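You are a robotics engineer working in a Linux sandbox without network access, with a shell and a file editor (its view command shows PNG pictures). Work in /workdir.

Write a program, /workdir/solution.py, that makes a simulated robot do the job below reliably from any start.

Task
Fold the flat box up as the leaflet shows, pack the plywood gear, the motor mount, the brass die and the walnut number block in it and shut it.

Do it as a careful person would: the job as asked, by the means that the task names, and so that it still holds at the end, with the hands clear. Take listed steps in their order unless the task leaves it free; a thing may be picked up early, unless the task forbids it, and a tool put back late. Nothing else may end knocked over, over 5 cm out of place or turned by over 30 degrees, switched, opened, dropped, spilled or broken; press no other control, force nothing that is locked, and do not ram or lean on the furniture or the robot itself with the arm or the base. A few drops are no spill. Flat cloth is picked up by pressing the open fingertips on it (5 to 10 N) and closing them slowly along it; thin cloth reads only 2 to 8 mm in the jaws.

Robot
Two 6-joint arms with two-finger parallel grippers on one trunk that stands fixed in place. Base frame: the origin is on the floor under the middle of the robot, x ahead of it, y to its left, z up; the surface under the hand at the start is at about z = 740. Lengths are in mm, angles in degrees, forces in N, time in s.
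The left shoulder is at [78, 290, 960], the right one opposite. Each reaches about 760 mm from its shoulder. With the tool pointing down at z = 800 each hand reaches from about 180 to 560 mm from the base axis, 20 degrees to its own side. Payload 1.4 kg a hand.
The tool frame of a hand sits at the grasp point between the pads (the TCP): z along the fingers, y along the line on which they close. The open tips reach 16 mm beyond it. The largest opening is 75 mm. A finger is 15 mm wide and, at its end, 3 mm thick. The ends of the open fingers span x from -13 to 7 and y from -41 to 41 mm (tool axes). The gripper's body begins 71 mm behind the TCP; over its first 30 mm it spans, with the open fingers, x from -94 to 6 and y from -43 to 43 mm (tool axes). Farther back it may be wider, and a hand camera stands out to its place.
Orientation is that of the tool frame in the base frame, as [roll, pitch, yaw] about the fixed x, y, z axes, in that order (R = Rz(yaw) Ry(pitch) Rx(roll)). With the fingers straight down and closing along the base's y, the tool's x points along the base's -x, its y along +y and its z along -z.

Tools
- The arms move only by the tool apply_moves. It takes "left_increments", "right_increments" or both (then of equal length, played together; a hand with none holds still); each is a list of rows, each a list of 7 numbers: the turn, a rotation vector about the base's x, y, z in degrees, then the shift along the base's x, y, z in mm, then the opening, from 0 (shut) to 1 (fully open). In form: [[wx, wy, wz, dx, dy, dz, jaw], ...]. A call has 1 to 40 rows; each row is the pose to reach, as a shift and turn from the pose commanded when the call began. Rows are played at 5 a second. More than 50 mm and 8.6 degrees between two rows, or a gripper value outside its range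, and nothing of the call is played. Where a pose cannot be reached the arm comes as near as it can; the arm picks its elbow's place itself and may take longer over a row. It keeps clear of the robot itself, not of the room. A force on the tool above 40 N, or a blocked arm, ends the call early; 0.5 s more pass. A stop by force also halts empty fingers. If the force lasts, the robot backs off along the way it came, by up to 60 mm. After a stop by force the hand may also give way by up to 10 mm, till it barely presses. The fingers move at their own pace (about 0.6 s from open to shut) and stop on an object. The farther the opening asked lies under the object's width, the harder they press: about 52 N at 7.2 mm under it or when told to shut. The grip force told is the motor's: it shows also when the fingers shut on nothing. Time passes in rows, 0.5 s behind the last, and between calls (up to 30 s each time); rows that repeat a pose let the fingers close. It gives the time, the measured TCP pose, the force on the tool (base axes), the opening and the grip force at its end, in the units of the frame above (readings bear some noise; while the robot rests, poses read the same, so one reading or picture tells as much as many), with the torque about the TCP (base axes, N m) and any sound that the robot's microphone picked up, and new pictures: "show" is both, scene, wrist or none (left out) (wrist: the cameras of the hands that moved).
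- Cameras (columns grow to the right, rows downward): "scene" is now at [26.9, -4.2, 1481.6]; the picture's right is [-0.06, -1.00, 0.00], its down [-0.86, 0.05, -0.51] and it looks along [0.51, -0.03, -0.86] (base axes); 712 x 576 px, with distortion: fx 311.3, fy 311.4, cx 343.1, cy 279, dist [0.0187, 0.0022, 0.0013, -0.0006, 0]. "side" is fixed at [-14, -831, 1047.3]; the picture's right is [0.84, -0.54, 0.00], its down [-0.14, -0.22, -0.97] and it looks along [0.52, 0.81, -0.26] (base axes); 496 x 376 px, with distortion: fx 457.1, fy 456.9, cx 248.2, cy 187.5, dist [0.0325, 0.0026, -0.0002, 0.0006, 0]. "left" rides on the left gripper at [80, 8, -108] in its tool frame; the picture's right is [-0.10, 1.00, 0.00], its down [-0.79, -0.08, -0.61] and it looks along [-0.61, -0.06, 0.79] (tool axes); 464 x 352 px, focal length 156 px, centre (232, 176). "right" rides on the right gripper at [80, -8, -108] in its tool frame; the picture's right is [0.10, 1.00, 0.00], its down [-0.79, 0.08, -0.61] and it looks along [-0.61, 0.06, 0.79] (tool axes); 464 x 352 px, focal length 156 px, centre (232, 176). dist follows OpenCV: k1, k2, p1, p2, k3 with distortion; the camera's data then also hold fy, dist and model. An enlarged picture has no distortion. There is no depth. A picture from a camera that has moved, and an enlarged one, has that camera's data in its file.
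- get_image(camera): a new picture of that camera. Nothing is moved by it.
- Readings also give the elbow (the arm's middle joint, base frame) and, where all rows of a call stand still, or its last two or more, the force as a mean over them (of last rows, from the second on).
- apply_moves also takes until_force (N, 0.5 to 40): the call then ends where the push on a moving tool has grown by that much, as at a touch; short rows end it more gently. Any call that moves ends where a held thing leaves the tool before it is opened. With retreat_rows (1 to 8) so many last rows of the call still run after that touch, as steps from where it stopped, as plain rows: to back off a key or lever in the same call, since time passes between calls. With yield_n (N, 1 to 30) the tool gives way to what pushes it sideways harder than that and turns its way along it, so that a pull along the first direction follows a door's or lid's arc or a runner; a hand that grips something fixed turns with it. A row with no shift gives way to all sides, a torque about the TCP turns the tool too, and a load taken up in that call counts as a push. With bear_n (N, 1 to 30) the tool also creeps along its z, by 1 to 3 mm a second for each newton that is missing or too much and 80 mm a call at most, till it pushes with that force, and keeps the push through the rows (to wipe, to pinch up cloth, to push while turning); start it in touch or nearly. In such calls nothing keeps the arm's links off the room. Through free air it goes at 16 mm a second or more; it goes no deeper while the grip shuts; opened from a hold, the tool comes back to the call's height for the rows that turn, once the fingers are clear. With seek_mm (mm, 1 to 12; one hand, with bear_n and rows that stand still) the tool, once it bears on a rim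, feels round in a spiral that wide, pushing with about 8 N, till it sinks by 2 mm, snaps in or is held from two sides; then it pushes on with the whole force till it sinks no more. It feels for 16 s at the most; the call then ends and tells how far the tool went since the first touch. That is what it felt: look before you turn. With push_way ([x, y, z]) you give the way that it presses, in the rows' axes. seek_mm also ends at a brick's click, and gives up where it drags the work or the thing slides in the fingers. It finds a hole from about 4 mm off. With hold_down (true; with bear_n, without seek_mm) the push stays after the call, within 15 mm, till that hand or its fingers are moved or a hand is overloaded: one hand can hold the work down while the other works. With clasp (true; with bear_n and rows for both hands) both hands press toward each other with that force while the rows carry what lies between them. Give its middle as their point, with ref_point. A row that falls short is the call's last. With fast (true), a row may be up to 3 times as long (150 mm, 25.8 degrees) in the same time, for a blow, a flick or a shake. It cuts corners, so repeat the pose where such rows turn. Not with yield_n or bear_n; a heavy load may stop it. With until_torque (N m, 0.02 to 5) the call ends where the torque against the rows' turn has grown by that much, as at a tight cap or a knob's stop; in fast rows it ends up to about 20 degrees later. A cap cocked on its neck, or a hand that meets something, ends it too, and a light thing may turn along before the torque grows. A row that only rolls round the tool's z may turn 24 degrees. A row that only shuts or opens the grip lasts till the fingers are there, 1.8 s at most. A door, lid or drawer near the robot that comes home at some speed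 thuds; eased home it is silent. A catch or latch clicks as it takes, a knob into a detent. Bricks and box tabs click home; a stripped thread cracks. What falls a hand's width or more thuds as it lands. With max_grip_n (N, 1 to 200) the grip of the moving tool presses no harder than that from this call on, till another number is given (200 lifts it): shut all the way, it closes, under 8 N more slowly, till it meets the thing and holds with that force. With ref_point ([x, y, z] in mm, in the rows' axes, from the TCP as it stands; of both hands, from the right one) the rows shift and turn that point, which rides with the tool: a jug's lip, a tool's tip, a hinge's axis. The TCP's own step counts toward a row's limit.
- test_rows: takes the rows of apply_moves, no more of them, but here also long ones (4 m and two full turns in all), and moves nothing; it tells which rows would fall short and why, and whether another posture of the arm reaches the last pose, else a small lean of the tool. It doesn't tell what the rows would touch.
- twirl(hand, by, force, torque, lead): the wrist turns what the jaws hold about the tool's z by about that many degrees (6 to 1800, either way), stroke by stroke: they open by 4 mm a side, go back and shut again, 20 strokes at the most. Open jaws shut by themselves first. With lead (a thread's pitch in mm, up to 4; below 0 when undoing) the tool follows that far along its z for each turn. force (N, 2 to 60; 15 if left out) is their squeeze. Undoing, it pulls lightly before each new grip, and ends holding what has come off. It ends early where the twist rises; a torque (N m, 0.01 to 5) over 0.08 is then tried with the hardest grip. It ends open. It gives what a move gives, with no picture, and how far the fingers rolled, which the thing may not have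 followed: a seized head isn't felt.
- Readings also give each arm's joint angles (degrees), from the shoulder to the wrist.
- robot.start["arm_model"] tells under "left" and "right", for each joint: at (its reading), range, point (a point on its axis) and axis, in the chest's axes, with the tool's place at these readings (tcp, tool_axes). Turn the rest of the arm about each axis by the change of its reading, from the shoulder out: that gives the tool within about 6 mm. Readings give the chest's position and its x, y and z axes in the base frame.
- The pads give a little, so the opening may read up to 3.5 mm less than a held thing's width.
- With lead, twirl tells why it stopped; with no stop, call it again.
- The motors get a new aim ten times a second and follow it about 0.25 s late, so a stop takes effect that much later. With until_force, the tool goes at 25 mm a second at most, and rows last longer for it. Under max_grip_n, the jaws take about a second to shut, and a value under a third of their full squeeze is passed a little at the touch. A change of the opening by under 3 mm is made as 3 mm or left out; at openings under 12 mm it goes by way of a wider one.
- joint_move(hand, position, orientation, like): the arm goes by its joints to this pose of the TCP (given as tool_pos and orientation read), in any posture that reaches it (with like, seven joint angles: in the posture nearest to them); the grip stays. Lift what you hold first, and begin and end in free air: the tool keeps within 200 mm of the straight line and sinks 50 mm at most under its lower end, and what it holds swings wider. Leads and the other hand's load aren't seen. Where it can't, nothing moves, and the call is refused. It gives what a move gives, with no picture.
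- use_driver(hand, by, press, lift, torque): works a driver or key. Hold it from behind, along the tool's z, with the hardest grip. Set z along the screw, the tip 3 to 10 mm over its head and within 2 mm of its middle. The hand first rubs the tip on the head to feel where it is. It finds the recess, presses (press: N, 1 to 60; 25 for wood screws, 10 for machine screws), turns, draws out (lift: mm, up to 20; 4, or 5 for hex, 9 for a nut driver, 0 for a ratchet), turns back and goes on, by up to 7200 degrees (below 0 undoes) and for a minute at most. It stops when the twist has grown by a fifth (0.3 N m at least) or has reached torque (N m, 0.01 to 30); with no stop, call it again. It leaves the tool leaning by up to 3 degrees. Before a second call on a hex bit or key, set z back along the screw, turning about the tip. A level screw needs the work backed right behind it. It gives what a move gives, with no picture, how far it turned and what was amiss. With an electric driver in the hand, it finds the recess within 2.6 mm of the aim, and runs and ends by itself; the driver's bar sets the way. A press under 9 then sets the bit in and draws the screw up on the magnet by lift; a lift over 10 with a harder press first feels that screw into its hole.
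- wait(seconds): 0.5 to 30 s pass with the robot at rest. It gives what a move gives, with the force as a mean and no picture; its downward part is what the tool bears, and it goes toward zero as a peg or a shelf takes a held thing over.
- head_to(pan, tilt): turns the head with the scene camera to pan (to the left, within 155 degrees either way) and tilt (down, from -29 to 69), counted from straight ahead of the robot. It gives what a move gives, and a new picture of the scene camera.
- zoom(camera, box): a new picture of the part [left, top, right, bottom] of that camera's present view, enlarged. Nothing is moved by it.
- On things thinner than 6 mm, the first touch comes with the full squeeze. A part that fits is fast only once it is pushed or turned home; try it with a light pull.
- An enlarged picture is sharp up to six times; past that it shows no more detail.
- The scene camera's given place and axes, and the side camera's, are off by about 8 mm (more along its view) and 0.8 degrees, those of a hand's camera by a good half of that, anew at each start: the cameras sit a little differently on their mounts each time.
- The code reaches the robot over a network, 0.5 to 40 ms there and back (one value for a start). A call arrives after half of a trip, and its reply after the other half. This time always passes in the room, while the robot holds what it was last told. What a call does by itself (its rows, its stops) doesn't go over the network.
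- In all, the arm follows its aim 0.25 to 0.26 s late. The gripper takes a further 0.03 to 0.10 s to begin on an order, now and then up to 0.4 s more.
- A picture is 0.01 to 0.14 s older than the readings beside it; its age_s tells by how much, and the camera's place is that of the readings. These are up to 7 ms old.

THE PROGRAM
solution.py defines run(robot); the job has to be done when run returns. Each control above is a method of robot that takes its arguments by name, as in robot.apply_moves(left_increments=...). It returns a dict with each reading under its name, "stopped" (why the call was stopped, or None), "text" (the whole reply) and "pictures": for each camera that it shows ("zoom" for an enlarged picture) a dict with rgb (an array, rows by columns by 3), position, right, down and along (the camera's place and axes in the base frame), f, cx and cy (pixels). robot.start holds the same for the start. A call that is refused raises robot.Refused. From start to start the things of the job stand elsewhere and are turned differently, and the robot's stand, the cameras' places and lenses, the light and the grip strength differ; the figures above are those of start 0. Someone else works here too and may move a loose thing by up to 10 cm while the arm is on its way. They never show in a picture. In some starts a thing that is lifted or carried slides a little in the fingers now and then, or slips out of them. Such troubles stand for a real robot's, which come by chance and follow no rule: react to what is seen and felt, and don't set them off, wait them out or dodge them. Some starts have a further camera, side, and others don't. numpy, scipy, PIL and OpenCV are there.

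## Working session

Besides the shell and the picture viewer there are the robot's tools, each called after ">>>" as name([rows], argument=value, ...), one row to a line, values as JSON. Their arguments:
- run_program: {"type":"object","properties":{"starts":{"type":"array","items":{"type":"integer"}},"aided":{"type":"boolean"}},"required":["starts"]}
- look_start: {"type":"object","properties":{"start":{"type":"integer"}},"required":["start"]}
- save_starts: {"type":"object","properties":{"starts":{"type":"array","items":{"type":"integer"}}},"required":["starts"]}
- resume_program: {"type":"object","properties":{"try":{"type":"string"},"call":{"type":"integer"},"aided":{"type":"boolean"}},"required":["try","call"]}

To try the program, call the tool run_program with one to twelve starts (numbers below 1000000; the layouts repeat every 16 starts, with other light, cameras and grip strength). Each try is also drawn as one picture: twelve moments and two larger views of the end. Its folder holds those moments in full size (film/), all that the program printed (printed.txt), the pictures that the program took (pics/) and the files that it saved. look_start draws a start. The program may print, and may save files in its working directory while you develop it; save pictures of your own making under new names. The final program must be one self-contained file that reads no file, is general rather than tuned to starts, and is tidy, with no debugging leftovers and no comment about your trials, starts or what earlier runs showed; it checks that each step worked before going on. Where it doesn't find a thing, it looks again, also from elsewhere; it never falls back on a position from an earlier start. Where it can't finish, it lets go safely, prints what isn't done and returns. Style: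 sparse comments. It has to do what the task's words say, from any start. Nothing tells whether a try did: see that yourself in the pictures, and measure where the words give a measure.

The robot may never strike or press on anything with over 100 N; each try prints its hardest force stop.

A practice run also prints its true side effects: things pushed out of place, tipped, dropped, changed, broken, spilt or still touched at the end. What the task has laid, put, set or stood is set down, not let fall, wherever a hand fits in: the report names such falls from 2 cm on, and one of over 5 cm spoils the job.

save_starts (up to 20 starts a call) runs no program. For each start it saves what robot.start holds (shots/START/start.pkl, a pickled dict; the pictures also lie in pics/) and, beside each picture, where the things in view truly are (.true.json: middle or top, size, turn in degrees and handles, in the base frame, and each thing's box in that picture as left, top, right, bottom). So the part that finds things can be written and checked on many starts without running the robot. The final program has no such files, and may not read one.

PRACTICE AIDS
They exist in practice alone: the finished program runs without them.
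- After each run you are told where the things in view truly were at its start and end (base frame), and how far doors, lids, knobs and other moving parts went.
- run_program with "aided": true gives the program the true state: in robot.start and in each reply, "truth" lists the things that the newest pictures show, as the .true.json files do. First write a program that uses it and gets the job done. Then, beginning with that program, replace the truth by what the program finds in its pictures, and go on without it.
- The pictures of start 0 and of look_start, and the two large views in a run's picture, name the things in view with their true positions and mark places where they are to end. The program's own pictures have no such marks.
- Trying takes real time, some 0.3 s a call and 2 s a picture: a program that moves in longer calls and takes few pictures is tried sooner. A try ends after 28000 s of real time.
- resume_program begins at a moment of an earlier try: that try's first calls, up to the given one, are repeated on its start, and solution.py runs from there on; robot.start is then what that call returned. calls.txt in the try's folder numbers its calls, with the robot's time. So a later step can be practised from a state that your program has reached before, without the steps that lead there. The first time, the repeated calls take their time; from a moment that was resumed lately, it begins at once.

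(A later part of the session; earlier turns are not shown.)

```bash
cd /workdir/dev; cat fold.py pack.py main.py
```

```text
def is_latched(angles):
    return angles['front'] > 82 and angles['top'] + angles['inner'] > 165


def is_shut(angles):
    return angles['back'] > 85 and angles['back'] + angles['lid'] > 176


def next_steps(angles, tries):
    """What may be done next, in the leaflet's order. A fold that has been tried often may stand a little less upright."""
    def short(kind, names, least, free=1):
        return [(kind, name) for name in names if angles[name] < least - 2.5 * max(tries[kind, name] - free, 0)]

    def raising(names, least):
        return short('prise', names, 30, 3) + [step for step in short('bend', names, least) if not short('prise', step[1:], 30, 3)]

    if not is_latched(angles):
        lip = angles['front'] * 1.9 + angles['top'] + angles['inner'] * 0.9
        folded = max(angles[name] for name in FRONT_EARS) > 30
        return (raising(SIDES, 70) or [('prise', 'top')] * bool(lip < (14 if folded else 17.5) - max(tries['prise', 'top'] - 2, 0))
                or short('straighten', SIDES, 74) or short('sweep', BACK_EARS + FRONT_EARS, 78)
                or short('straighten', SIDES, 81) or [('roll', 'front')])
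    if angles['back'] < 27:
        flat = angles['back'] + angles['lid'] < 11
        return (flat and (raising(['flap'], 60) or raising(WINGS, 80)) or short('sweep', BACK_EARS, 79)
                or [('lift' if flat else 'sweep', 'back')])
    return []


def outcome(step, angles):
    """The angles to expect after a step, and how far off they may be."""
    kind, name = step
    if step == ('prise', 'top'):
        return {'front': (angles['front'], 2.5), 'top': (angles['top'] + 6, 7), 'inner': (angles['inner'] + 2, 7)}
    if kind == 'prise':
        return {name: (angles[name] + 12, 10)}
    if name in SIDES + WINGS + ('flap',):
        return {name: (83, 8)}
    if 'ear' in name:
        return {name: (87, 10), PANELS[name][0]: (angles[PANELS[name][0]], 5)}
    return {('roll', 'front'): {'front': (89, 15), 'top': (78, 28), 'inner': (101, 28)},
            ('lift', 'back'): {'back': (18, 7), 'lid': (1, 4.5), 'flap': (angles['flap'], 8)},
            ('sweep', 'back'): {'back': (38, 10), 'lid': (angles['lid'], 5)},
            ('shut', 'lid'): {'back': (90, 16), 'lid': (91, 22)}}[step]


def strokes_for(step, angles):
    """The strokes that do a step, for one hand or both; the later ones are second best."""
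    kind, name = step
    if kind == 'prise':
        return ([prise_stroke(angles, name, most)] for most in (46, 40, 34))
    if kind == 'bend':
        return ([bend_stroke(angles, name, most)] for most in (52, 49, 45, 40)[:4 if name == 'flap' else 2])
    if kind == 'straighten':
        return [[carry_stroke(angles, name, 1)]]
    if kind == 'lift':
        return (lift_strokes(angles, roll) for roll in (35, 27, 20))
    if 'ear' in name:
        return [ear_strokes(angles, name)]
    return [{'roll': roll_strokes, 'sweep': back_strokes, 'shut': lid_strokes}[kind](angles)]


def coming_steps(angles, tries):
    """The steps that are left, each with its strokes, if all goes well."""
    steps, angles = [], dict(angles)
    while not is_shut(angles):
        step = (next_steps(angles, tries) or [('shut', 'lid')])[0]
        steps.append((step, list(strokes_for(step, angles))))
        angles.update({name: angle for name, (angle, _) in outcome(step, angles).items()})
        if step[0] == 'prise':
            angles[step[1]] = 20 if step[1] == 'top' else 35
    return steps


class Folder(Watcher):
    def __init__(self, robot):
        super().__init__(robot)
        self.tries = Counter()

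    def with_presses(self, ways, press, box):
        """Those ways of rolling whose pinch can slide along the wall far enough to let the other hand press on it."""
        presses, kept = self.room.ways(press, box, sorted({OTHER[way.side] for way in ways}), 120), []
        for way in ways:
            others, best = [p for p in presses if p.side != way.side], 0
            for v in (-49, 49) if others else ():
                aside = lifted(way.T[-1], (-0.5, v - apply(way.T[-1], TIP)[1], 3))
                q = many_ik(way.side, box @ aside)
                balls = arm_balls(way.side, q, 13)
                if joint_room(q) > 4 and min(self.room.slack(balls), box_slack(seen_from(box, balls), press.shapes, ROLL + FRONT_EARS)) > 0:
                    gaps = arms_gap(np.array([p.balls[-1] for p in others]), balls)
                    merits = (gaps > 14) * (30 + np.minimum(gaps, 26) / 2 + np.array([p.score for p in others]) / 2)
                    if merits.max() > best:
                        best, way.aside, way.press = merits.max(), aside, others[merits.argmax()]
            if best:
                way.score += best - 45
                kept.append(way)
        return sorted(kept, key=lambda way: -way.score)

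    def plan(self, choices, box):
        """The best ways for any of these strokes with the box at this pose, and their score; or None."""
        best = None
        for rank, strokes in enumerate(choices):
            ways = self.room.ways(strokes[0], box)
            if len(strokes) > 2:
                ways = self.with_presses(ways, strokes[2], box)
            found = ways and (self.room.pair(ways, strokes[1], box) if strokes[1:] else (ways[0].score, ways[0]))
            if found and (not best or found[0] - 4 * rank > best[0]):
                best = found[0] - 4 * rank, *found[1:]
            if best and best[0] > 8 - 4 * rank:
                break
        return best

    def arrive(self, way, alone=True):
        """Brings a hand to a way's first pose and gives the way's poses as the box is seen from there."""
        if alone:
            self.make_room(way)
        planned = self.belief.panels()
        self.go(way, alone=alone)
        self.look(way.side)
        shift = rim_points(self.belief.panels(), PANELS)[0] - rim_points(planned, PANELS)[0]
        if np.linalg.norm(shift, axis=-1).max() > 16:
            raise Mishap('the box is not as it was')
        return self.belief.box() @ way.T

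    def pin(self, way, holder):
        self.follow(holder.side, self.arrive(holder)[:4], 0, holder.pushes[:4])
        return self.arrive(way, False)

    def unpin(self, holder):
        T = self.arms[holder.side].aimed()
        self.follow(holder.side, [T, hover(T, FLOOR_Z + 90)], 0)

    def prise(self, way):
        side, T, opening, pushes = way.side, self.arrive(way), way.opening, way.pushes
        self.follow(side, T[:6], opening[:6], pushes[:6], max_grip_n=200)
        self.play({side: T[6:-5]}, {side: (opening[6] - 14) / 75}, {side: pushes[6:-5]}, max_grip_n=16)
        self.follow(side, T[-5:], opening[-5:], pushes[-5:], max_grip_n=200)

    def bend(self, way):
        T = self.arrive(way)
        self.follow(way.side, T[:-4], way.opening[:-4], way.pushes[:-4], max_grip_n=200)
        self.robot.wait(seconds=8)
        self.follow(way.side, T[-4:], way.opening[-4:], way.pushes[-4:])

    def straighten(self, way):
        """A wall that has been pushed outward stays leaning; a pinch sets it upright again."""
        self.follow(way.side, self.arrive(way), way.opening, max_grip_n=200)

    def sweep(self, way, holder, seconds=5, mm=14):
        T = self.pin(way, holder)
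        self.follow(way.side, T[:-3], way.opening[:-3], mm=mm, max_grip_n=200)
        self.robot.wait(seconds=seconds)
        self.follow(way.side, T[-3:], way.opening[-3:], mm=mm)
        self.unpin(holder)

    def lift(self, way, holder):
        self.sweep(way, holder, 2, 20)

    def roll(self, way, holder):
        side, arm, T = way.side, self.arms[way.side], self.pin(way, holder)
        self.follow(side, T[:3], way.opening[:3], max_grip_n=200)
        self.clicks = 0
        for i in range(3, len(T)):
            if self.force(side, T[i], way.opening[i], 18, 6, 3, i < len(T) - 5) > 25:
                raise Mishap('the front wall does not roll over')
        arm.load[:] = 0
        aside = self.belief.box() @ way.aside
        self.follow(side, [T[-1], T[-1], aside, aside], 13)
        self.follow(side, [aside] * 3, 9.5)
        self.unpin(holder)
        self.disturb({name: (angle, 3) for name, angle in rolled(90, 178).items()})
        if self.clicks < 2:
            self.press_home(way.press)
        self.follow(side, [aside, aside, hover(aside, FLOOR_Z + 90)], 25)

    def press_home(self, way):
        arm = self.arms[way.side]
        self.go(way, alone=False)
        self.look(way.side)
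        T = self.belief.box() @ way.T
        self.follow(way.side, T[[1, 1]], 0)
        arm.most_lean = 10
        for push in (10, 17, 21, 24, 27, 30):
            if self.clicks < 2:
                self.follow(way.side, T[[1, 1, 1]], 0, -push * UP)
        arm.most_lean = Arm.most_lean
        self.follow(way.side, [T[1], lifted(T[1], 45 * UP)], 0)

    def shut(self, way, holder):
        side, T = way.side, self.pin(way, holder)
        H = self.belief.box() @ holder.T
        self.follow(side, T[:10], 0)
        self.force(side, T[10], 0, 8, 2.5)
        self.follow(holder.side, H[10:14], 0, mm=8)
        self.force(holder.side, H[13], 0, 8, 2.5)
        for i in (14, 15, 16):
            self.play({side: [blend(T[i - 1], T[i], 0.5), T[i]], holder.side: [blend(H[i - 1], H[i], 0.5), H[i]]})
            self.arms[side].insist(T[i], 10)
        self.arms[holder.side].load[:] = 0
        self.follow(holder.side, H[17:19], 0)
        self.force(side, T[18], 0, 14, 3)
        self.follow(side, [T[19]] * 3, 0, -8 * UP)
        self.robot.wait(seconds=8)
        self.arms[side].load[:] = 0
        self.follow(side, T[19:], 0)

    def carry(self, way, goal):
        side, T = way.side, self.arrive(way)
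        self.follow(side, T[[0, 1, 2, 2, 2]], way.opening[[0, 1, 2, 2, 2]], max_grip_n=200)
        self.play({side: [B @ way.T[2] for B in line(self.belief.box(), goal, 12, 3) + [goal]]})
        self.belief.put_box((*goal[:2, 3], np.degrees(np.arctan2(goal[1, 0], goal[0, 0]))), 5, 2)
        self.follow(side, goal @ way.T[[7, 7, 8]], way.opening[7])

    def attempt(self, action, changes, way, *more):
        """Does something to the box and looks what has come of it."""
        try:
            action(way, *more)
        except Mishap:
            self.withdraw()
            changes = {name: ((angle + self.belief[name]) / 2, spread + abs(angle - self.belief[name]) / 3)
                       for name, (angle, spread) in changes.items()}
        self.disturb(changes)
        self.measure(way.side)

    def take(self, steps):
        """Does one of these steps, if the hands can get at it where the box lies."""
        self.check_things()
        for step in sorted(steps, key=lambda step: step[0] != 'bend'):
            if self.tries[step] >= 8:
                raise Trouble('the %s does not come right' % step[1].replace('_', ' ').strip('+-'))
            self.room.doubt = max(self.tries[step] - 2 * (step[0] == 'prise'), 0)
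            found = self.plan(strokes_for(step, self.belief.angles()), self.belief.box())
            self.room.doubt = 0
            if found:
                self.tries[step] += 1
                self.attempt(getattr(self, step[0]), outcome(step, self.belief.angles()), *found[1:])
                return True
        return False


# Room for the parts in the box's frame, clear of the ears, the wings and the flap.
CELLS = [(u, v) for u in (-38, 22) for v in (-36, 36)]
PACKING_LOW, PACKING_HIGH = vec(-75, -77, -99), vec(60, 77, 99)


def grasps(name):
    """Tool poses in the frame of a part's underside, with the width that the jaws meet."""
    size = PARTS[name]
    yaws = np.arange(0, 360, 20 if size[0] == size[1] else 90)
    yaw, pitch = (a.ravel() for a in np.meshgrid(yaws, (0, -12, 12, -24, 24, -35, 35, -45, 45)))
    T = tip_poses(turns(2, yaw) @ turns(1, pitch) @ DOWN, np.outer(10 + 3 * np.abs(np.sin(np.radians(pitch))), UP))
    return T @ pose(p=(0, 0, 7)), np.where(yaw % 180 == 0, size[1], size[0]), np.abs(pitch) / 5


def transfer_stroke(angles, name, source, targets, cost, width, chosen):
    """Takes a part from one pose to any of some others, all in the box's frame, by some of its grasps."""
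    G, _, costs = (a[chosen] for a in grasps(name))
    pick = np.tile(source @ G, (len(targets), 1, 1))
    place = lifted(targets[:, None] @ G, 0.5 * UP).reshape(-1, 4, 4)
    T = np.stack([hover(pick, 75), pick, hover(place, 90), hover(place, 30), place], 1)
    return Stroke(T, [min(width + 22, 75)] * 2 + [width + 10] * 3, shapes_of(angles, [{}]), 0, ('base',), (cost[:, None] + costs + width / 20).ravel())


def drag_stroke(angles, source, shifts):
    """The shut fingers press on a point and draw it along the table."""
    R = leanings(72, 1500, 4)[0]
    shift = shifts[np.arange(len(R)) % len(shifts)]
    T = tip_poses(R, source - lowest_tip(R)[:, None] * UP - 0.25 * shift)
    end = lifted(T, shift)
    T = np.stack([lifted(T, 50 * UP), lifted(T, 5 * UP), T, T, end, end, lifted(end, 50 * UP)], 1)
    return Stroke(T, 0, shapes_of(angles, [{}]), [0, 0, 0, 6, 6, 0, 0], (), 5 * (1 + R[:, 2, 2]))


def part_rim(name):
    half = PARTS[name] / 2
    if half[0] == half[1]:
        return turns(2, np.arange(0, 360, 30))[:, :, 0] * half[0]
    return half * np.array([(x, y, 0) for x in (-1, 0, 1) for y in (-1, 0, 1)])


def arm_reach(points):
    return np.min([np.linalg.norm((points - arm_root(side))[..., :2], axis=-1) for side in SIGN], 0)


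class Packer(Folder):
    def is_packed(self, name):
        return name in self.room.blocks and block_gap(
            apply(inv(self.belief.box()) @ self.part_pose(name), part_rim(name)), PACKING_LOW, PACKING_HIGH).max() < 0

    def transfer_way(self, name, places, cost):
        """The best way of putting a part at any of these places, turned as suits the hand."""
        box, widths = self.belief.box(), grasps(name)[1]
        yaws = np.arange(0, 360, 90 if PARTS[name][0] > PARTS[name][1] else 45)
        targets = poses_of(box[:3, :3] @ turns(2, yaws), np.asarray(places, float)[:, None]).reshape(-1, 4, 4)
        ways = []
        for width in set(widths):
            stroke = transfer_stroke(self.belief.angles(), name, inv(box) @ self.part_pose(name), inv(box) @ targets,
                                     np.repeat(cost, len(yaws)), width, widths == width)
            ways += self.room.ways(stroke, box, tried=60, touched=(name,))
        return max(ways, key=lambda way: way.score, default=None)

    def close_in(self, name, way):
        """Brings the hand over a part and gives how the part is seen to lie from there, compared with what was thought."""
        self.make_room(way)
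        self.go(way)
        thought = self.part_pose(name)
        if not (self.spot(name, self.picture(way.side), thought[:3, 3], 30, 0.6)
                or self.spot(name, self.close_up(thought[:3, 3] + vec(120, 120, 0) * [[1], [-1]]), thought[:3, 3], 110)):
            del self.room.blocks[name]
            raise Mishap('the %s is not where it was' % name)
        seen = min((self.part_pose(name) @ pose(rz(a)) for a in (0, 180)), key=lambda T: strides(T, thought, 1, 1))
        if strides(seen, thought, 10, 10) > 1:
            raise Mishap('the %s has been moved' % name)
        return seen @ inv(thought)

    def transfer(self, name, way, packing):
        side, arm, box = way.side, self.arms[way.side], self.belief.box()
        width, grasp = way.opening[-1] - 10, inv(self.part_pose(name)) @ box @ way.T[1]
        T = self.close_in(name, way) @ box @ way.T
        self.follow(side, T[[0, 1, 1]], way.opening[0], max_grip_n=200)
        self.play({side: [T[1]] * 5}, {side: 0})
        del self.room.blocks[name]
        self.carried = side, T[1]
        holding = lambda: width - 8 < arm.width < width + 4
        if not holding():
            raise Mishap('the %s is not in the jaws' % name)
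        self.follow(side, T[0])
        self.go(way, 2, 0)
        if packing:
            self.look(side)
        T = (self.belief.box() if packing else box) @ way.T
        self.follow(side, T[[3, 4, 4]], mm=12)
        if not holding():
            raise Mishap('the %s has slipped' % name)
        self.carried = None
        self.set_part(name, lifted(T[4] @ inv(grasp), -0.5 * UP))
        self.play({side: [T[4]] * 4}, {side: way.opening[4] / 75})
        self.follow(side, T[[3, 2]])
        self.spot(name, self.picture(side), self.part_pose(name)[:3, 3], 25)

    def drag_way(self, name):
        """A way of drawing a part that is too far off toward the robot."""
        box, T = self.belief.box(), self.part_pose(name)
        shifts = turns(2, np.arange(0, 360, 12))[:, :, 0] * (PARTS[name][1] / 2 + 3)
        rims = apply(T, part_rim(name)) + 9 * UP + 1.3 * shifts[:, None]
        free = np.minimum(self.room.gap(rims, (name,)), card_gap(rims, self.belief.panels())).min(1) > 5
        gain = (arm_reach(T[:3, 3]) - arm_reach(T[:3, 3] + shifts)) * free * (self.room.inset(rims).min(1) > 5)
        if gain.max() > 5:
            stroke = drag_stroke(self.belief.angles(), apply(inv(box) @ T, PARTS[name] * UP), shifts[gain > 0.85 * gain.max()] @ box[:3, :3])
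            return next(iter(self.room.ways(stroke, box, touched=(name,))), None)

    def drag(self, name, way):
        T = self.belief.box() @ way.T
        T = self.close_in(name, way) @ T
        self.follow(way.side, T, 0, way.pushes, mm=8)
        place = self.part_pose(name)[:3, 3]
        del self.room.blocks[name]
        self.spot(name, self.picture(way.side), place, 40, 0.6)

    def handle(self, action, name, way, *more):
        self.tries['handle', name] += 1
        if self.tries['handle', name] > 16:
            raise Trouble('the %s can not be brought to its place' % name)
        try:
            action(name, way, *more)
        except Mishap:
            self.withdraw()
            self.disturb()
            self.measure(way.side)

    def seek(self):
        """Looks for the parts that are missing, with the arms in other places each time."""
        for turn in range(8):
            self.check_things()
            for name in PARTS:
                for near in (self.belief.box()[:3, 3], self.last_seen.get(name, vec(600, 0, TABLE_Z))):
                    if name not in self.room.blocks and turn:
                        self.spot(name, self.close_up(near + vec(170, 170, 0) * [[1], [-1]]), near, 220)
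            missing = [name for name in PARTS if name not in self.room.blocks]
            if not missing:
                return
            side = self.glance(apply(inv(self.belief.box()), self.last_seen.get(missing[0], vec(550, 100, TABLE_Z))) * (turn % 4 > 1)) if turn % 2 else None
            if side:
                self.spot(missing[0], self.picture(side), self.arms[side].tool()[:3, 3], 250)
            else:
                for side in SIGN:
                    self.park(side, parks=np.roll(PARKS[::-1], -turn, 0))
        raise Trouble('the %s is not to be seen' % missing[0])

    def pack(self):
        while True:
            self.seek()
            box = self.belief.box()
            left = sorted((name for name in PARTS if not self.is_packed(name)), key=lambda name: arm_reach(self.part_pose(name)[:3, 3]))
            if not left:
                return
            places = apply(box, [(u + du, v + dv, CARD / 2) for u, v in CELLS for du, dv in ((0, 0), (-4, 0), (4, 0), (0, -6), (0, 6))])
            for name in left:
                room = self.room.gap(places + 5 * UP, (name,)) - PARTS[name][0] / 2
                cost = np.tile((0, 1, 1, 1, 1), 4) + np.maximum(6 - room, 0)
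                way = room.max() > 0 and self.transfer_way(name, places[room > 0], cost[room > 0])
                if way:
                    self.handle(self.transfer, name, way, True)
                    break
            else:
                name, way = next(((name, way) for name in left if (way := self.drag_way(name))), (None, None))
                if not way:
                    raise Trouble('the %s can not be reached' % left[0])
                self.handle(self.drag, name, way)

    def carry_way(self, goal):
        box, angles = self.belief.box(), self.belief.angles()
        path = np.array([blend(box, goal, t) for t in (0, 0, 0, 0.25, 0.5, 0.75, 1, 1, 1)])
        rims = rim_points(panel_poses(path[2:7], angles), PANELS)[0][:, ::2]
        gaps = self.room.gap(rims).min(1)
        if gaps[1:].min() < min(gaps[0] - 2, 10):
            return None
        strokes = [carry_stroke(angles, name, roll) for name in SIDES if angles[name] > 55 for roll in (-10, 5)]
        return max((way for stroke in strokes for way in self.room.ways(stroke, path)), key=lambda way: way.score, default=None)

    def places_for_box(self):
        """Poses in front of the robot at which the box's base is on the table and the blank clear of everything, the likely ones first."""
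        x, y, heading = (a.ravel() for a in np.meshgrid(np.arange(320, 500, 20), np.arange(-240, 120, 20), np.arange(50, 111, 6)))
        boxes = poses_of(turns(2, heading), np.c_[x, y, 0 * x + FLOOR_Z])
        corners = outline('base') @ np.swapaxes(boxes[:, :3, :3], 1, 2) + boxes[:, None, :3, 3]
        gap = self.room.gap(rim_points(panel_poses(boxes, self.belief.angles()), PANELS)[0][:, ::4]).min(1)
        inset = self.room.inset(corners).min(1)
        cost = np.hypot(np.hypot((x - 400) / 35, (y + 70) / 70), (heading - 82) / 12) + np.maximum(70 - gap, 0) / 30 + np.maximum(25 - inset, 0) / 20
        return [boxes[i] for i in np.argsort(cost) if gap[i] > 15 and inset[i] > -5]

    def best_places(self):
        """Poses for the box, with the ways of carrying it there and of as many coming steps as can be done there."""
        coming, found, hard = coming_steps(self.belief.angles(), self.tries), [], []
        here = self.belief.box()
        for count, box in enumerate([here] + self.places_for_box()[:240]):
            most = max([len(plans) for _, _, plans, _ in found], default=1)
            if any(i < most and not self.plan(coming[i][1], box) for i in hard):
                continue
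            carry = box is here or self.carry_way(box)
            plans = list(takewhile(bool, (self.plan(choices, box) for _, choices in coming))) if carry else []
            if carry and len(plans) < len(coming):
                hard = [len(plans)] + [i for i in hard if i != len(plans)]
            if plans:
                scores = [min(plan[0] / (len(plan) - 1), 8) for plan in plans]
                found.append((10 * len(plans) + min(scores) + np.mean(scores) + 2 * (box is here), box, plans, carry))
            if sum(len(plans) == len(coming) for _, _, plans, _ in found) >= 5:
                break
        return sorted(found, key=lambda item: -item[0])

    def room_left(self, points, goal, ways):
        """How far points just above the table are from the box on its way to a goal, and from the hands on theirs."""
        box, angles = self.belief.box(), self.belief.angles()
        gaps = [card_gap(points, panel_poses(blend(box, goal, t), angles)) for t in np.linspace(0, 1, 6)]
        balls = np.concatenate([np.dstack([way.balls, np.broadcast_to(RADII, way.balls.shape[:2])]).reshape(-1, 4) for way in ways])
        balls = balls[balls[:, 2] - balls[:, 3] < TABLE_Z + 30]
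        hands = np.linalg.norm(points[..., None, :2] - balls[:, :2], axis=-1) - balls[:, 3]
        return np.minimum(np.min(gaps, 0), hands.min(-1, initial=999))

    def clearing_way(self, goal, ways):
        """The next part that has to be set aside before the box goes to a goal, and a way of doing that."""
        names = [name for name in PARTS if name in self.room.blocks
                 and self.room_left(apply(self.part_pose(name), part_rim(name)) + 3 * UP, goal, ways).min() < 12]
        if not names:
            return None, None
        spots = plan_grid((450, 0), (280, 700), 14, TABLE_Z).reshape(-1, 3)
        spots = spots[(self.room.inset(spots) > 45) & (arm_reach(spots) < 660) & (spots[:, 0] > 230)]
        spare = self.room_left(spots + 3 * UP, goal, ways) - 50
        for name in names:
            room = np.minimum(spare, self.room.gap(spots + 5 * UP, (name,)) - 52)
            cost = np.linalg.norm(spots - self.part_pose(name)[:3, 3], axis=1) / 60 + np.maximum(25 - room, 0) / 6
            cost += np.maximum(arm_reach(spots) - 590, 0) / 15
            order = [i for i in np.argsort(cost) if room[i] > 0]
            order = order[:6] + order[6:150:12]
            way = order and self.transfer_way(name, spots[order], cost[order])
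            if way:
                return name, way
        return names[0], None

    def relocate(self):
        """Sets aside the parts that are in the way and slides the box to where the hands can get at all of it."""
        self.tries['relocate'] += 1
        if self.tries['relocate'] > 10:
            raise Trouble('there is no place where the hands can get at the box')
        if self.wanted:
            self.seek()
        parts = {name: self.room.blocks.pop(name) for name in PARTS if name in self.room.blocks}
        places = self.best_places()
        self.room.blocks.update(parts)
        for _, goal, plans, carry in places[:6]:
            ways = [way for plan in plans for way in plan[1:]] + [carry] * (carry is not True)
            name, way = self.clearing_way(goal, ways)
            while way:
                self.handle(self.transfer, name, way, False)
                self.seek()
                name, way = self.clearing_way(goal, ways)
            if not name and carry is True:
                return
            way = not name and self.carry_way(goal)
            if way:
                return self.attempt(self.carry, {side: (self.belief[side], 5) for side in SIDES if self.belief[side] > 55}, way, goal)

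    def fold_up(self):
        while steps := next_steps(self.belief.angles(), self.tries):
            placed = self.tries['relocate'] or any(name in SIDES and kind != 'straighten' for kind, name in steps)
            if not (placed and self.take(steps)):
                self.relocate()

    def close(self):
        self.wanted = ()
        for name in PARTS:
            self.room.blocks.pop(name)
        while not is_shut(self.belief.angles()):
            if not self.take([('shut', 'lid')]):
                self.relocate()


def run(robot):
    worker = Packer(robot)
    stages = [(worker.survey, 'the box is not folded'), (worker.fold_up, 'the box is not folded'),
              (worker.pack, 'the parts are not all packed'), (worker.close, 'the box is not shut')]
    for stage, undone in stages:
        try:
            stage()
        except (Trouble, robot.Refused) as trouble:
            print('Not done: %s, because %s.' % (undone, trouble))
            break
    worker.leave()
```

```bash
cd /workdir/dev; cat dry.py dev.py hooks.py build.py lib.py off.py olib.py see.py
```

```text
"""Dry run of the planning with a kinematic stand-in for the robot."""
from lib import *
import sys, traceback
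exec(open('/workdir/dev/main.py').read())
class Fake:
    Refused=KeyError
    def __init__(s,i):
        s.start=start(i); s.T={a:measured_pose(s.start,a) for a in SIGN}; s.w={a:75. for a in SIGN}; s.t=0; s.calls=0; s.hold=None
    def reply(s):
        r={'stopped':None,'text':'click click' if 0 else ''}
        for a in SIGN:
            q=many_ik(a,s.T[a]); r[a+'_joint angles']=np.insert(q,2,0); r[a+'_gripper_width']=s.w[a]
        return r
    def apply_moves(s,**k):
        s.calls+=1; n=0
        for a in SIGN:
            rows=k.get(a+'_increments')
            if rows: r=np.array(rows[-1]); s.T[a]=pose(rot(r[:3])@s.T[a][:3,:3],s.T[a][:3,3]+r[3:6]); s.w[a]=max(75*r[6],s.hold or 0); n=len(rows)
        s.t+=n/5+0.5
        return s.reply()
    def wait(s,seconds): s.t+=seconds
Arm.expected_lag=lambda self,q,way:np.zeros(6); Arm.learn=lambda *a:None
class Dry(Packer):
    def look(s,*c): s.robot.t+=0.3
    def picture(s,n): return None
    def check_things(s): pass
    def spot(s,name,*a):
        if name not in s.room.blocks: s.set_part(name,s.moved)
        return True
    def fit(s,*a): return True
    def measure(s,side): s.settle_for(s.belief.vague())
    def take(s,steps):
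        t=time.time(); before=Counter(s.tries); ok=super().take(steps); st=list(s.tries-before)
        if VERB or not ok: print('  ',st or ('none of',steps),'%.0fs'%(time.time()-t),round(s.robot.t),flush=True)
        return ok
    def plan(s,c,box):
        s.lastplan=super().plan(c,box); return s.lastplan
    def attempt(s,action,changes,way,*more):
        if action.__name__=='carry': print('   carry',way.side,'%.0f'%way.score,more[0][:2,3].round(),round(np.degrees(np.arctan2(more[0][1,0],more[0][0,0]))),flush=True)
        else: s.notes.append('%s%s%.0f'%(action.__name__[:2],way.side[0].upper(),s.lastplan[0]))
        if action.__name__=='prise':
            n=list(changes)[-1]; changes={'top':(20,5)} if n=='inner' else {n:(35,5)}
        super().attempt(action,changes,way,*more)
    def withdraw(s):
        e=sys.exc_info()[1]
        if e: print('   MISHAP',e,[f.name for f in traceback.extract_tb(e.__traceback__)][1:],flush=True)
        super().withdraw()
    def transfer(s,name,way,packing):
        s.robot.hold=way.opening[-1]-11; a=s.part_pose(name)[:2,3]
        try: super().transfer(name,way,packing)
        finally: s.robot.hold=None
        if not packing: print('   aside',name,way.side,'%.0f'%way.score,a.round(),s.part_pose(name)[:2,3].round(),flush=True)
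        else: s.notes.append('pk%s%.0f'%(way.side[0].upper(),way.score))
    def drag(s,name,way):
        T=s.belief.box()@way.T; s.moved=lifted(s.part_pose(name),0.8*(T[4]-T[3])[:3,3]); super().drag(name,way); s.notes.append('dr%s%.0f'%(way.side[0].upper(),way.score))
    def seek(s):
        for n in PARTS:
            if n not in s.room.blocks: s.set_part(n,pose(p=s.last_seen[n]))
    def best_places(s):
        t=time.time(); r=super().best_places(); print('   places %.0fs'%(time.time()-t),[(round(a),len(p)) for a,b,p,c in r[:4]],flush=True); return r
def setup(i):
    w=Dry(Fake(i)); w.notes=[]; tr=truth(i); b=w.belief; b.x[:56]=0
    b.put_box((*tr['flat box']['centre'][:2],tr['flat box']['yaw']-90),0.1,0.1)
    b.observe(w.wide,PANELS,(20,10,6,4,3)); w.wanted=(); w.map_room([w.wide]); w.wanted=tuple(PARTS)
    for n in list(w.room.blocks):
        if n.startswith('thing') and w.room.blocks[n][0][1,3]>-350: del w.room.blocks[n]
    known={0:(640,270,40),6:(610,230,60),13:(640,230,50),11:(330,470,0)}
    for n,t in tr.items():
        if n in PARTS: w.set_part(n,pose(rz(t['yaw']*(PARTS[n][0]!=PARTS[n][1])),(*t['centre'][:2],TABLE_Z)))
    c=tr.get('carriage')
    if c: c=(*c['centre'][:2],c['yaw'])
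    else:
        th=[t for t in find_things(w.wide,w.room.table,[]) if max(t[2][:2])>40 and t[0][1,3]>0 and w.wide.sample(w.wide.hue,w.wide.project(apply(t[0],[(14,0,28),(0,14,28)]))).max()>0.12]
        c=(*th[0][0][:2,3],np.degrees(np.arctan2(th[0][0][1,0],th[0][0][0,0]))+90*(th[0][2][1]>th[0][2][0])) if th else known.get(i)
    if c: w.room.blocks['thing']=pose(rz(c[2]),(*c[:2],TABLE_Z)),vec(-52,-22,0),vec(52,22,32)
    return w
VERB=0
if __name__=='__main__':
    VERB='v' in sys.argv
    for i in [int(a) for a in sys.argv[1:] if a.isdigit()]:
        t0=time.time(); w=setup(i); print('==',i,w.belief['box'].round(),list(w.room.blocks),flush=True)
        try:
            for side in ('left','right'): w.notes.append(str(w.park(side,parks=PARKS[::-1])))
            w.fold_up(); w.pack(); w.close(); w.leave()
        except Exception: print(traceback.format_exc()[-600:])
        print('  ',' '.join(w.notes)); print('   robot %.0f s, %d calls, cpu %.0f s'%(w.robot.t,w.robot.calls,time.time()-t0),flush=True)
def leaflet_block(a,b):
    a,b=vec(*a,740),vec(*b,740); e=unit(b-a); o=np.cross(UP,e)
    return pose(np.c_[e,o,UP]@rx(63),(a+b)/2),vec(-210,0,-60),vec(210,297,0)
def tang(rig,n): return {SHORT.get(k[9:]):t.get('now') for k,t in rig.robot.truth.items()}.get(n)
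class Cheat(Packer):
    def look(self,side,tag=''):
        if self.belief['wing-']>60: self.robot.get_image(camera='side'); log('   side',self.robot.state())
        self.robot.get_image(camera='scene')
        for n in CREASES:
            a=tang(self,n)
            if a is not None: self.belief.expect(n,a,0.01)
        b=self.robot.truth['flat box']
        self.belief.x[62:65]=self.off+vec(*b['centre'][:2],b['yaw']-90)
        for n,t in self.robot.fresh.items():
            if n in PARTS and n in self.room.blocks:
                T=pose(rz(t['yaw']),vec(*t['centre'])-PARTS[n]*UP/2+(*self.off[:2],0))
                if strides(T,self.part_pose(n),1.5,3)>1: log('      ',n,t['centre'],t['yaw'],t.get('tilt'),t['size'])
                self.set_part(n,T)
        log('   look',self.robot.t,self.robot.state())
    def note(self,side,i,behind):
        arm=self.arms[side]; C=self.belief.box()@crease_frame(self.belief.angles(),self.noting)
        w=arm.load
        T=inv(C)@arm.tool(); ab=sorted([apply(T,(0,s*arm.width/2,16)) for s in (-1,1)],key=lambda p:p[1])
        log(f'  {i} behind {behind:.0f} tips',ab[0][1:].round(),ab[1][1:].round(),'w',arm.width,'grip',self.reply[side+'_grip_force'],'push',(C[:3,:3].T@w[:3]).round(),(C[:3,:3].T@w[3:]*10).round())
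        if i in self.snaps: snap(self,str(i),*self.snapat,cams=('side',))
        else: peek(self,'',side)
def cheat(robot):
    rig=restore(robot); rig.__class__=Cheat
    if not hasattr(rig,'room'):
        rig.room=Room(); rig.room.blocks['leaflet']=leaflet_block((684,-188),(374,-490))
        rig.robot.get_image(camera='scene')
        for n,t in rig.robot.truth.items():
            if not n.startswith('flat'): rig.room.blocks[n]=(pose(rz(t['yaw']),t['centre']),-vec(*t['size'])/2,vec(*t['size'])/2)
        for a in rig.arms.values(): a.push=np.zeros(3)
        b=rig.robot.truth['flat box']; log(b, rig.belief['box'])
        rig.off=rig.belief['box']-vec(*b['centre'][:2],b['yaw']-90)
    for a in rig.arms.values(): a.__dict__.setdefault('load',np.zeros(6))
    return rig
def tell(rig,side,name,tag='',cam=None):
    arm=rig.arms[side]; C=rig.belief.box()@crease_frame(rig.belief.angles(),name)
    T=inv(C)@arm.tool(); ab=sorted([apply(T,(0,s*arm.width/2,16)) for s in (-1,1)],key=lambda p:p[1]); rep=rig.reply
    if cam: rig.robot.get_image(camera=cam)
    log('     ',tag,'tips',ab[0][1:],ab[1][1:],'grip',rep[side+'_grip_force'],'w',arm.width,'F',C[:3,:3].T@rep[side+'_contact_force'],'M',C[:3,:3].T@rep[side+'_wrist_torque']*10,tang(rig,name) if cam else '')
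def raise_flap(rig,name,hold=8):
    for i in range(6):
        if rig.belief[name]>31: break
        rig.prise(name)
    rig.bend(name,hold)


import pickle, os
from PIL import Image
np.set_printoptions(precision=1, suppress=True, linewidth=200)
_OUT = open('log.txt', 'w')
_T0 = time.time()
SHORT = {'right side': 'side+', 'left side': 'side-', 'right front ear': 'front_ear+', 'left front ear': 'front_ear-',
         'right back ear': 'back_ear+', 'left back ear': 'back_ear-', 'front wall': 'front', 'wall top': 'top',
         'inner wall': 'inner', 'back wall': 'back', 'lid': 'lid', 'lid flap': 'flap', 'right lid wing': 'wing+',
         'left lid wing': 'wing-'}


def log(*a):
    print(*a, file=_OUT, flush=True)


class Spy:
    def __init__(self, robot, calls=0):
        self._r, self.start, self.Refused, self.calls, self.t = robot, robot.start, robot.Refused, calls, 0
        self.truth = {}
        self.take(robot.start)

    def take(self, r):
        self.t = r.get('t') or self.t
        self.fresh = {t['name']: t for t in r.get('truth', [])}
        self.truth.update(self.fresh)
        for l in r['text'].split('\n'):
            if not l.startswith(('t:', 'left_', 'right_', 'chest', 'head', 'taken', 'stops so')) and 'joints allow' not in l and 'times;' not in l:
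                log('   >>', self.calls, l[:300])

    def __getattr__(self, name):
        def call(**k):
            self.calls += 1
            r = getattr(self._r, name)(**k)
            self.take(r)
            return r
        return call

    def state(self):
        b = self.fresh.get('flat box')
        s = f"box {b['centre'][0]:.0f},{b['centre'][1]:.0f},{b['centre'][2]:.0f} {b['yaw'] - 90:.0f} t{b['tilt']} " if b else ''
        return s + ' '.join(f"{SHORT[n[9:]]}={t['now']:.1f}" for n, t in sorted(self.fresh.items()) if n[9:] in SHORT and self.changed(n, t['now']))

    def changed(self, n, a):
        old = self.__dict__.setdefault('told', {})
        if abs(old.get(n, 0) - a) < 0.8: return False
        old[n] = a
        return True


def save(rig, tag):
    robot, rig.robot = rig.robot, None
    reply, rig.reply = rig.reply, None
    pickle.dump(_state(rig), open(f'state_{robot.calls}.pkl', 'wb'))
    rig.robot, rig.reply = robot, reply
    log(f'== {tag}: call {robot.calls} t {robot.t} wall {time.time() - _T0:.0f}')


def _state(o):
    if type(o).__name__ in globals() and hasattr(o, '__dict__') and type(o).__module__ == Spy.__module__:
        return ('obj', type(o).__name__, id(o), {k: _state(v) for k, v in o.__dict__.items()})
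    if isinstance(o, dict):
        return {k: _state(v) for k, v in o.items()}
    return o


def _unstate(o, seen):
    if isinstance(o, tuple) and len(o) == 4 and isinstance(o[0], str) and o[0] == 'obj':
        if o[2] not in seen:
            seen[o[2]] = object.__new__(globals()[o[1]])
            seen[o[2]].__dict__.update({k: _unstate(v, seen) for k, v in o[3].items()})
        return seen[o[2]]
    if isinstance(o, dict):
        return {k: _unstate(v, seen) for k, v in o.items()}
    return o


def restore(robot):
    import base64, zlib
    rig = _unstate(pickle.loads(zlib.decompress(base64.b64decode(SAVED))), {})
    rig.robot, rig.reply = Spy(robot, SAVED_CALL), robot.start
    return rig


_SHOTS = [0]


def snap(rig, tag, point=(0, 0, 30), half=170, cams=('side', 'scene')):
    """Development close-ups of a point given in the box's frame."""
    X = apply(rig.belief.box(), point)
    for cam in cams:
        if cam in SIGN:
            p = rig.robot.get_image(camera=cam)['pictures'][cam]
        else:
            if cam not in rig.robot.start['pictures']:
                rig.robot.start['pictures'][cam] = rig.robot.get_image(camera=cam)['pictures'][cam]
            v = View(rig.robot.start['pictures'][cam])
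            c = v.project(X); h = half * v.f[0] / apply(inv(v.T), X)[2]; k = v.size[1] / v.size[0]
            box = [max(0, c[0] - h), max(0, c[1] - h * k), min(v.size[0], c[0] + h), min(v.size[1], c[1] + h * k)]
            p = rig.robot.zoom(camera=cam, box=[int(b) for b in box])['pictures']['zoom']
        im = cv2.resize(p['rgb'], (464, 360), interpolation=cv2.INTER_AREA)
        im = np.clip(im * (125.0 / im.mean()), 0, 255).astype(np.uint8)
        cv2.putText(im, tag, (4, 18), 0, 0.6, (255, 255, 0), 2)
        _SHOTS[0] += 1
        Image.fromarray(im).save(f'snap_{_SHOTS[0]:03d}.jpg', quality=90)
        log(f'   [{_SHOTS[0]}] {tag} {cam}:', rig.robot.state())


_DATA = []


def where(rig, side, tag=''):
    arm = rig.arms[side]; B = inv(rig.belief.box())
    _DATA.append((side, arm.q, arm.lag(), rig.reply[side + '_contact_force'], rig.reply[side + '_wrist_torque']))
    pickle.dump(_DATA, open('data.pkl', 'wb'))
    T, A = B @ arm.tool(), B @ arm.aimed()
    log(f'   {tag} {side} tip {apply(T, (0, 0, 16))} aim {apply(A, (0, 0, 16))} rot {rotvec(T[:3, :3] @ A[:3, :3].T)} lag {arm.lag()} '
        f'F {B[:3, :3] @ rig.reply[side + "_contact_force"]} w {arm.width}')


def peek(rig, tag='', cam='scene'):
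    rig.robot.get_image(camera=cam)
    log('   *', tag, rig.robot.state())
import sys,glob,base64,zlib,os
# usage: build.py main.py [run call]
os.chdir('/workdir/dev')
mods=open('modules.txt').read().split()
src=''.join(open(m+'.py').read() for m in mods)+open('hooks.py').read()+open('dev.py').read()
if len(sys.argv)>2:
    d=glob.glob(f'/workdir/runs/{int(sys.argv[2]):03d}_*')[0]
    src+=f"\nSAVED_CALL={int(sys.argv[3])}\nSAVED={base64.b64encode(zlib.compress(open(f'{d}/state_{sys.argv[3]}.pkl','rb').read()))!r}\n"
src+='\n\n'+open(sys.argv[1]).read()
src+='''
_run=run
def run(robot):
    try: _run(robot)
    except Exception:
        import traceback; log(traceback.format_exc()[-1500:]); print('exception')
'''
compile(src,'s','exec'); open('/workdir/solution.py','w').write(src)
import sys; sys.path.insert(0,'/workdir/dev')
from off import *
for _f in open('/workdir/dev/modules.txt').read().split():
    exec(compile(open(f'/workdir/dev/{_f}.py').read(),_f+'.py','exec'))
np.set_printoptions(precision=2,suppress=True,linewidth=200)
def overlay(view,poses,k=2,gain=1.4,found=True):
    im=cv2.resize(np.clip(view.rgb*gain,0,255).astype(np.uint8),None,fx=k,fy=k,interpolation=cv2.INTER_CUBIC)
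    for n,T in poses.items():
        c=outline(n,CARD/2)
        for a,b in zip(c,np.roll(c,-1,0)):
            X=apply(inv(view.T)@T,np.linspace(a,b,8)); X=X[X[:,2]>20]
            if len(X)>1: cv2.polylines(im,[np.int32(((view.pixels(X)+.5)*k-.5)*16)],False,(255,0,0),1,cv2.LINE_AA,4)
    if found:
      for n,(rim,nor,seen) in getattr(view,'found',{}).items():
        for s in seen: cv2.circle(im,tuple(np.int32(((s+.5)*k-.5)*16)),24,(0,255,0),-1,cv2.LINE_AA,4)
    return im
import json,pickle,glob,time,os
import numpy as np, cv2
from PIL import Image
def start(i): return pickle.load(open(f'/workdir/shots/{i}/start.pkl','rb'))
def truth(i):
    T={}
    for f in glob.glob(f'/workdir/shots/{i}/pics/*.true.json'):
        for t in json.load(open(f))['things']: T[t['name']]=t
    return T
def loadpic(path):
    p=json.load(open(path.replace('.png','.json')))
    p={k:(np.array(v) if isinstance(v,list) else v) for k,v in p.items()}
    p['rgb']=np.array(Image.open(path).convert('RGB'))
    return p
def proj(p,X):
    X=np.asarray(X,float)-p['position']
    z=X@p['along']; x=X@p['right']/z; y=X@p['down']/z
    if 'dist' in p:
        k1,k2,p1,p2,k3=p['dist']; r2=x*x+y*y; g=1+k1*r2+k2*r2**2+k3*r2**3
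        x,y=x*g+2*p1*x*y+p2*(r2+2*x*x), y*g+p1*(r2+2*y*y)+2*p2*x*y
    u=np.stack([p['f']*x+p['cx'],p.get('fy',p['f'])*y+p['cy']],-1)
    u[z<1]=-1e4
    return u
def rect(p,X):
    u=proj(p,X).astype(np.float32)
    return cv2.remap(p['rgb'],u[...,0],u[...,1],cv2.INTER_LINEAR)
def montage(ims,cols,path,scale=1):
    ims=[np.array(Image.open(i).convert('RGB')) if isinstance(i,str) else i for i in ims]
    if scale!=1: ims=[cv2.resize(i,None,fx=scale,fy=scale,interpolation=cv2.INTER_AREA) for i in ims]
    h=max(i.shape[0] for i in ims); w=max(i.shape[1] for i in ims)
    M=np.zeros((h*((len(ims)+cols-1)//cols),w*cols,3),np.uint8)
    for k,i in enumerate(ims): M[k//cols*h:k//cols*h+i.shape[0],k%cols*w:k%cols*w+i.shape[1]]=i
    Image.fromarray(M).save(path)
from lib import *
import os
os.chdir('/tmp')
exec(open('/workdir/dev/hooks.py').read()); exec(open('/workdir/dev/dev.py').read())
def load(run,call):
    d=glob.glob(f'/workdir/runs/{run:03d}_*')[0]
    return _unstate(pickle.load(open(f'{d}/state_{call}.pkl','rb')),{})
def wrench(side,q,dq):
    J=np.zeros((6,6)); T=fk(side,q)
    for j in range(6):
        D=fk(side,q+np.eye(6)[j]*0.01); J[:3,j]=(D[:3,3]-T[:3,3])/1000/np.radians(0.01); J[3:,j]=rotvec(D[:3,:3]@T[:3,:3].T)/0.01
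    return np.linalg.solve(J.T,STIFFNESS*dq)
import sys,glob,os
from off import *
d=sorted(glob.glob('/workdir/runs/*'))[-1] if sys.argv[1]=='last' else glob.glob(f'/workdir/runs/{int(sys.argv[1]):03d}_*')[0]
f=sorted(glob.glob(d+'/snap_*.jpg'))
if len(sys.argv)>3: f=f[int(sys.argv[2])-1:int(sys.argv[3])]
elif len(sys.argv)>2: f=[f[int(i)-1] for i in sys.argv[2].split(',')]
else: print(d); print(open(d+'/log.txt').read())
if f: montage(f[:12],min(4,len(f)),'/tmp/a.png',1 if len(f)<=3 else 0.8)
else: Image.new('RGB',(8,8)).save('/tmp/a.png')
```

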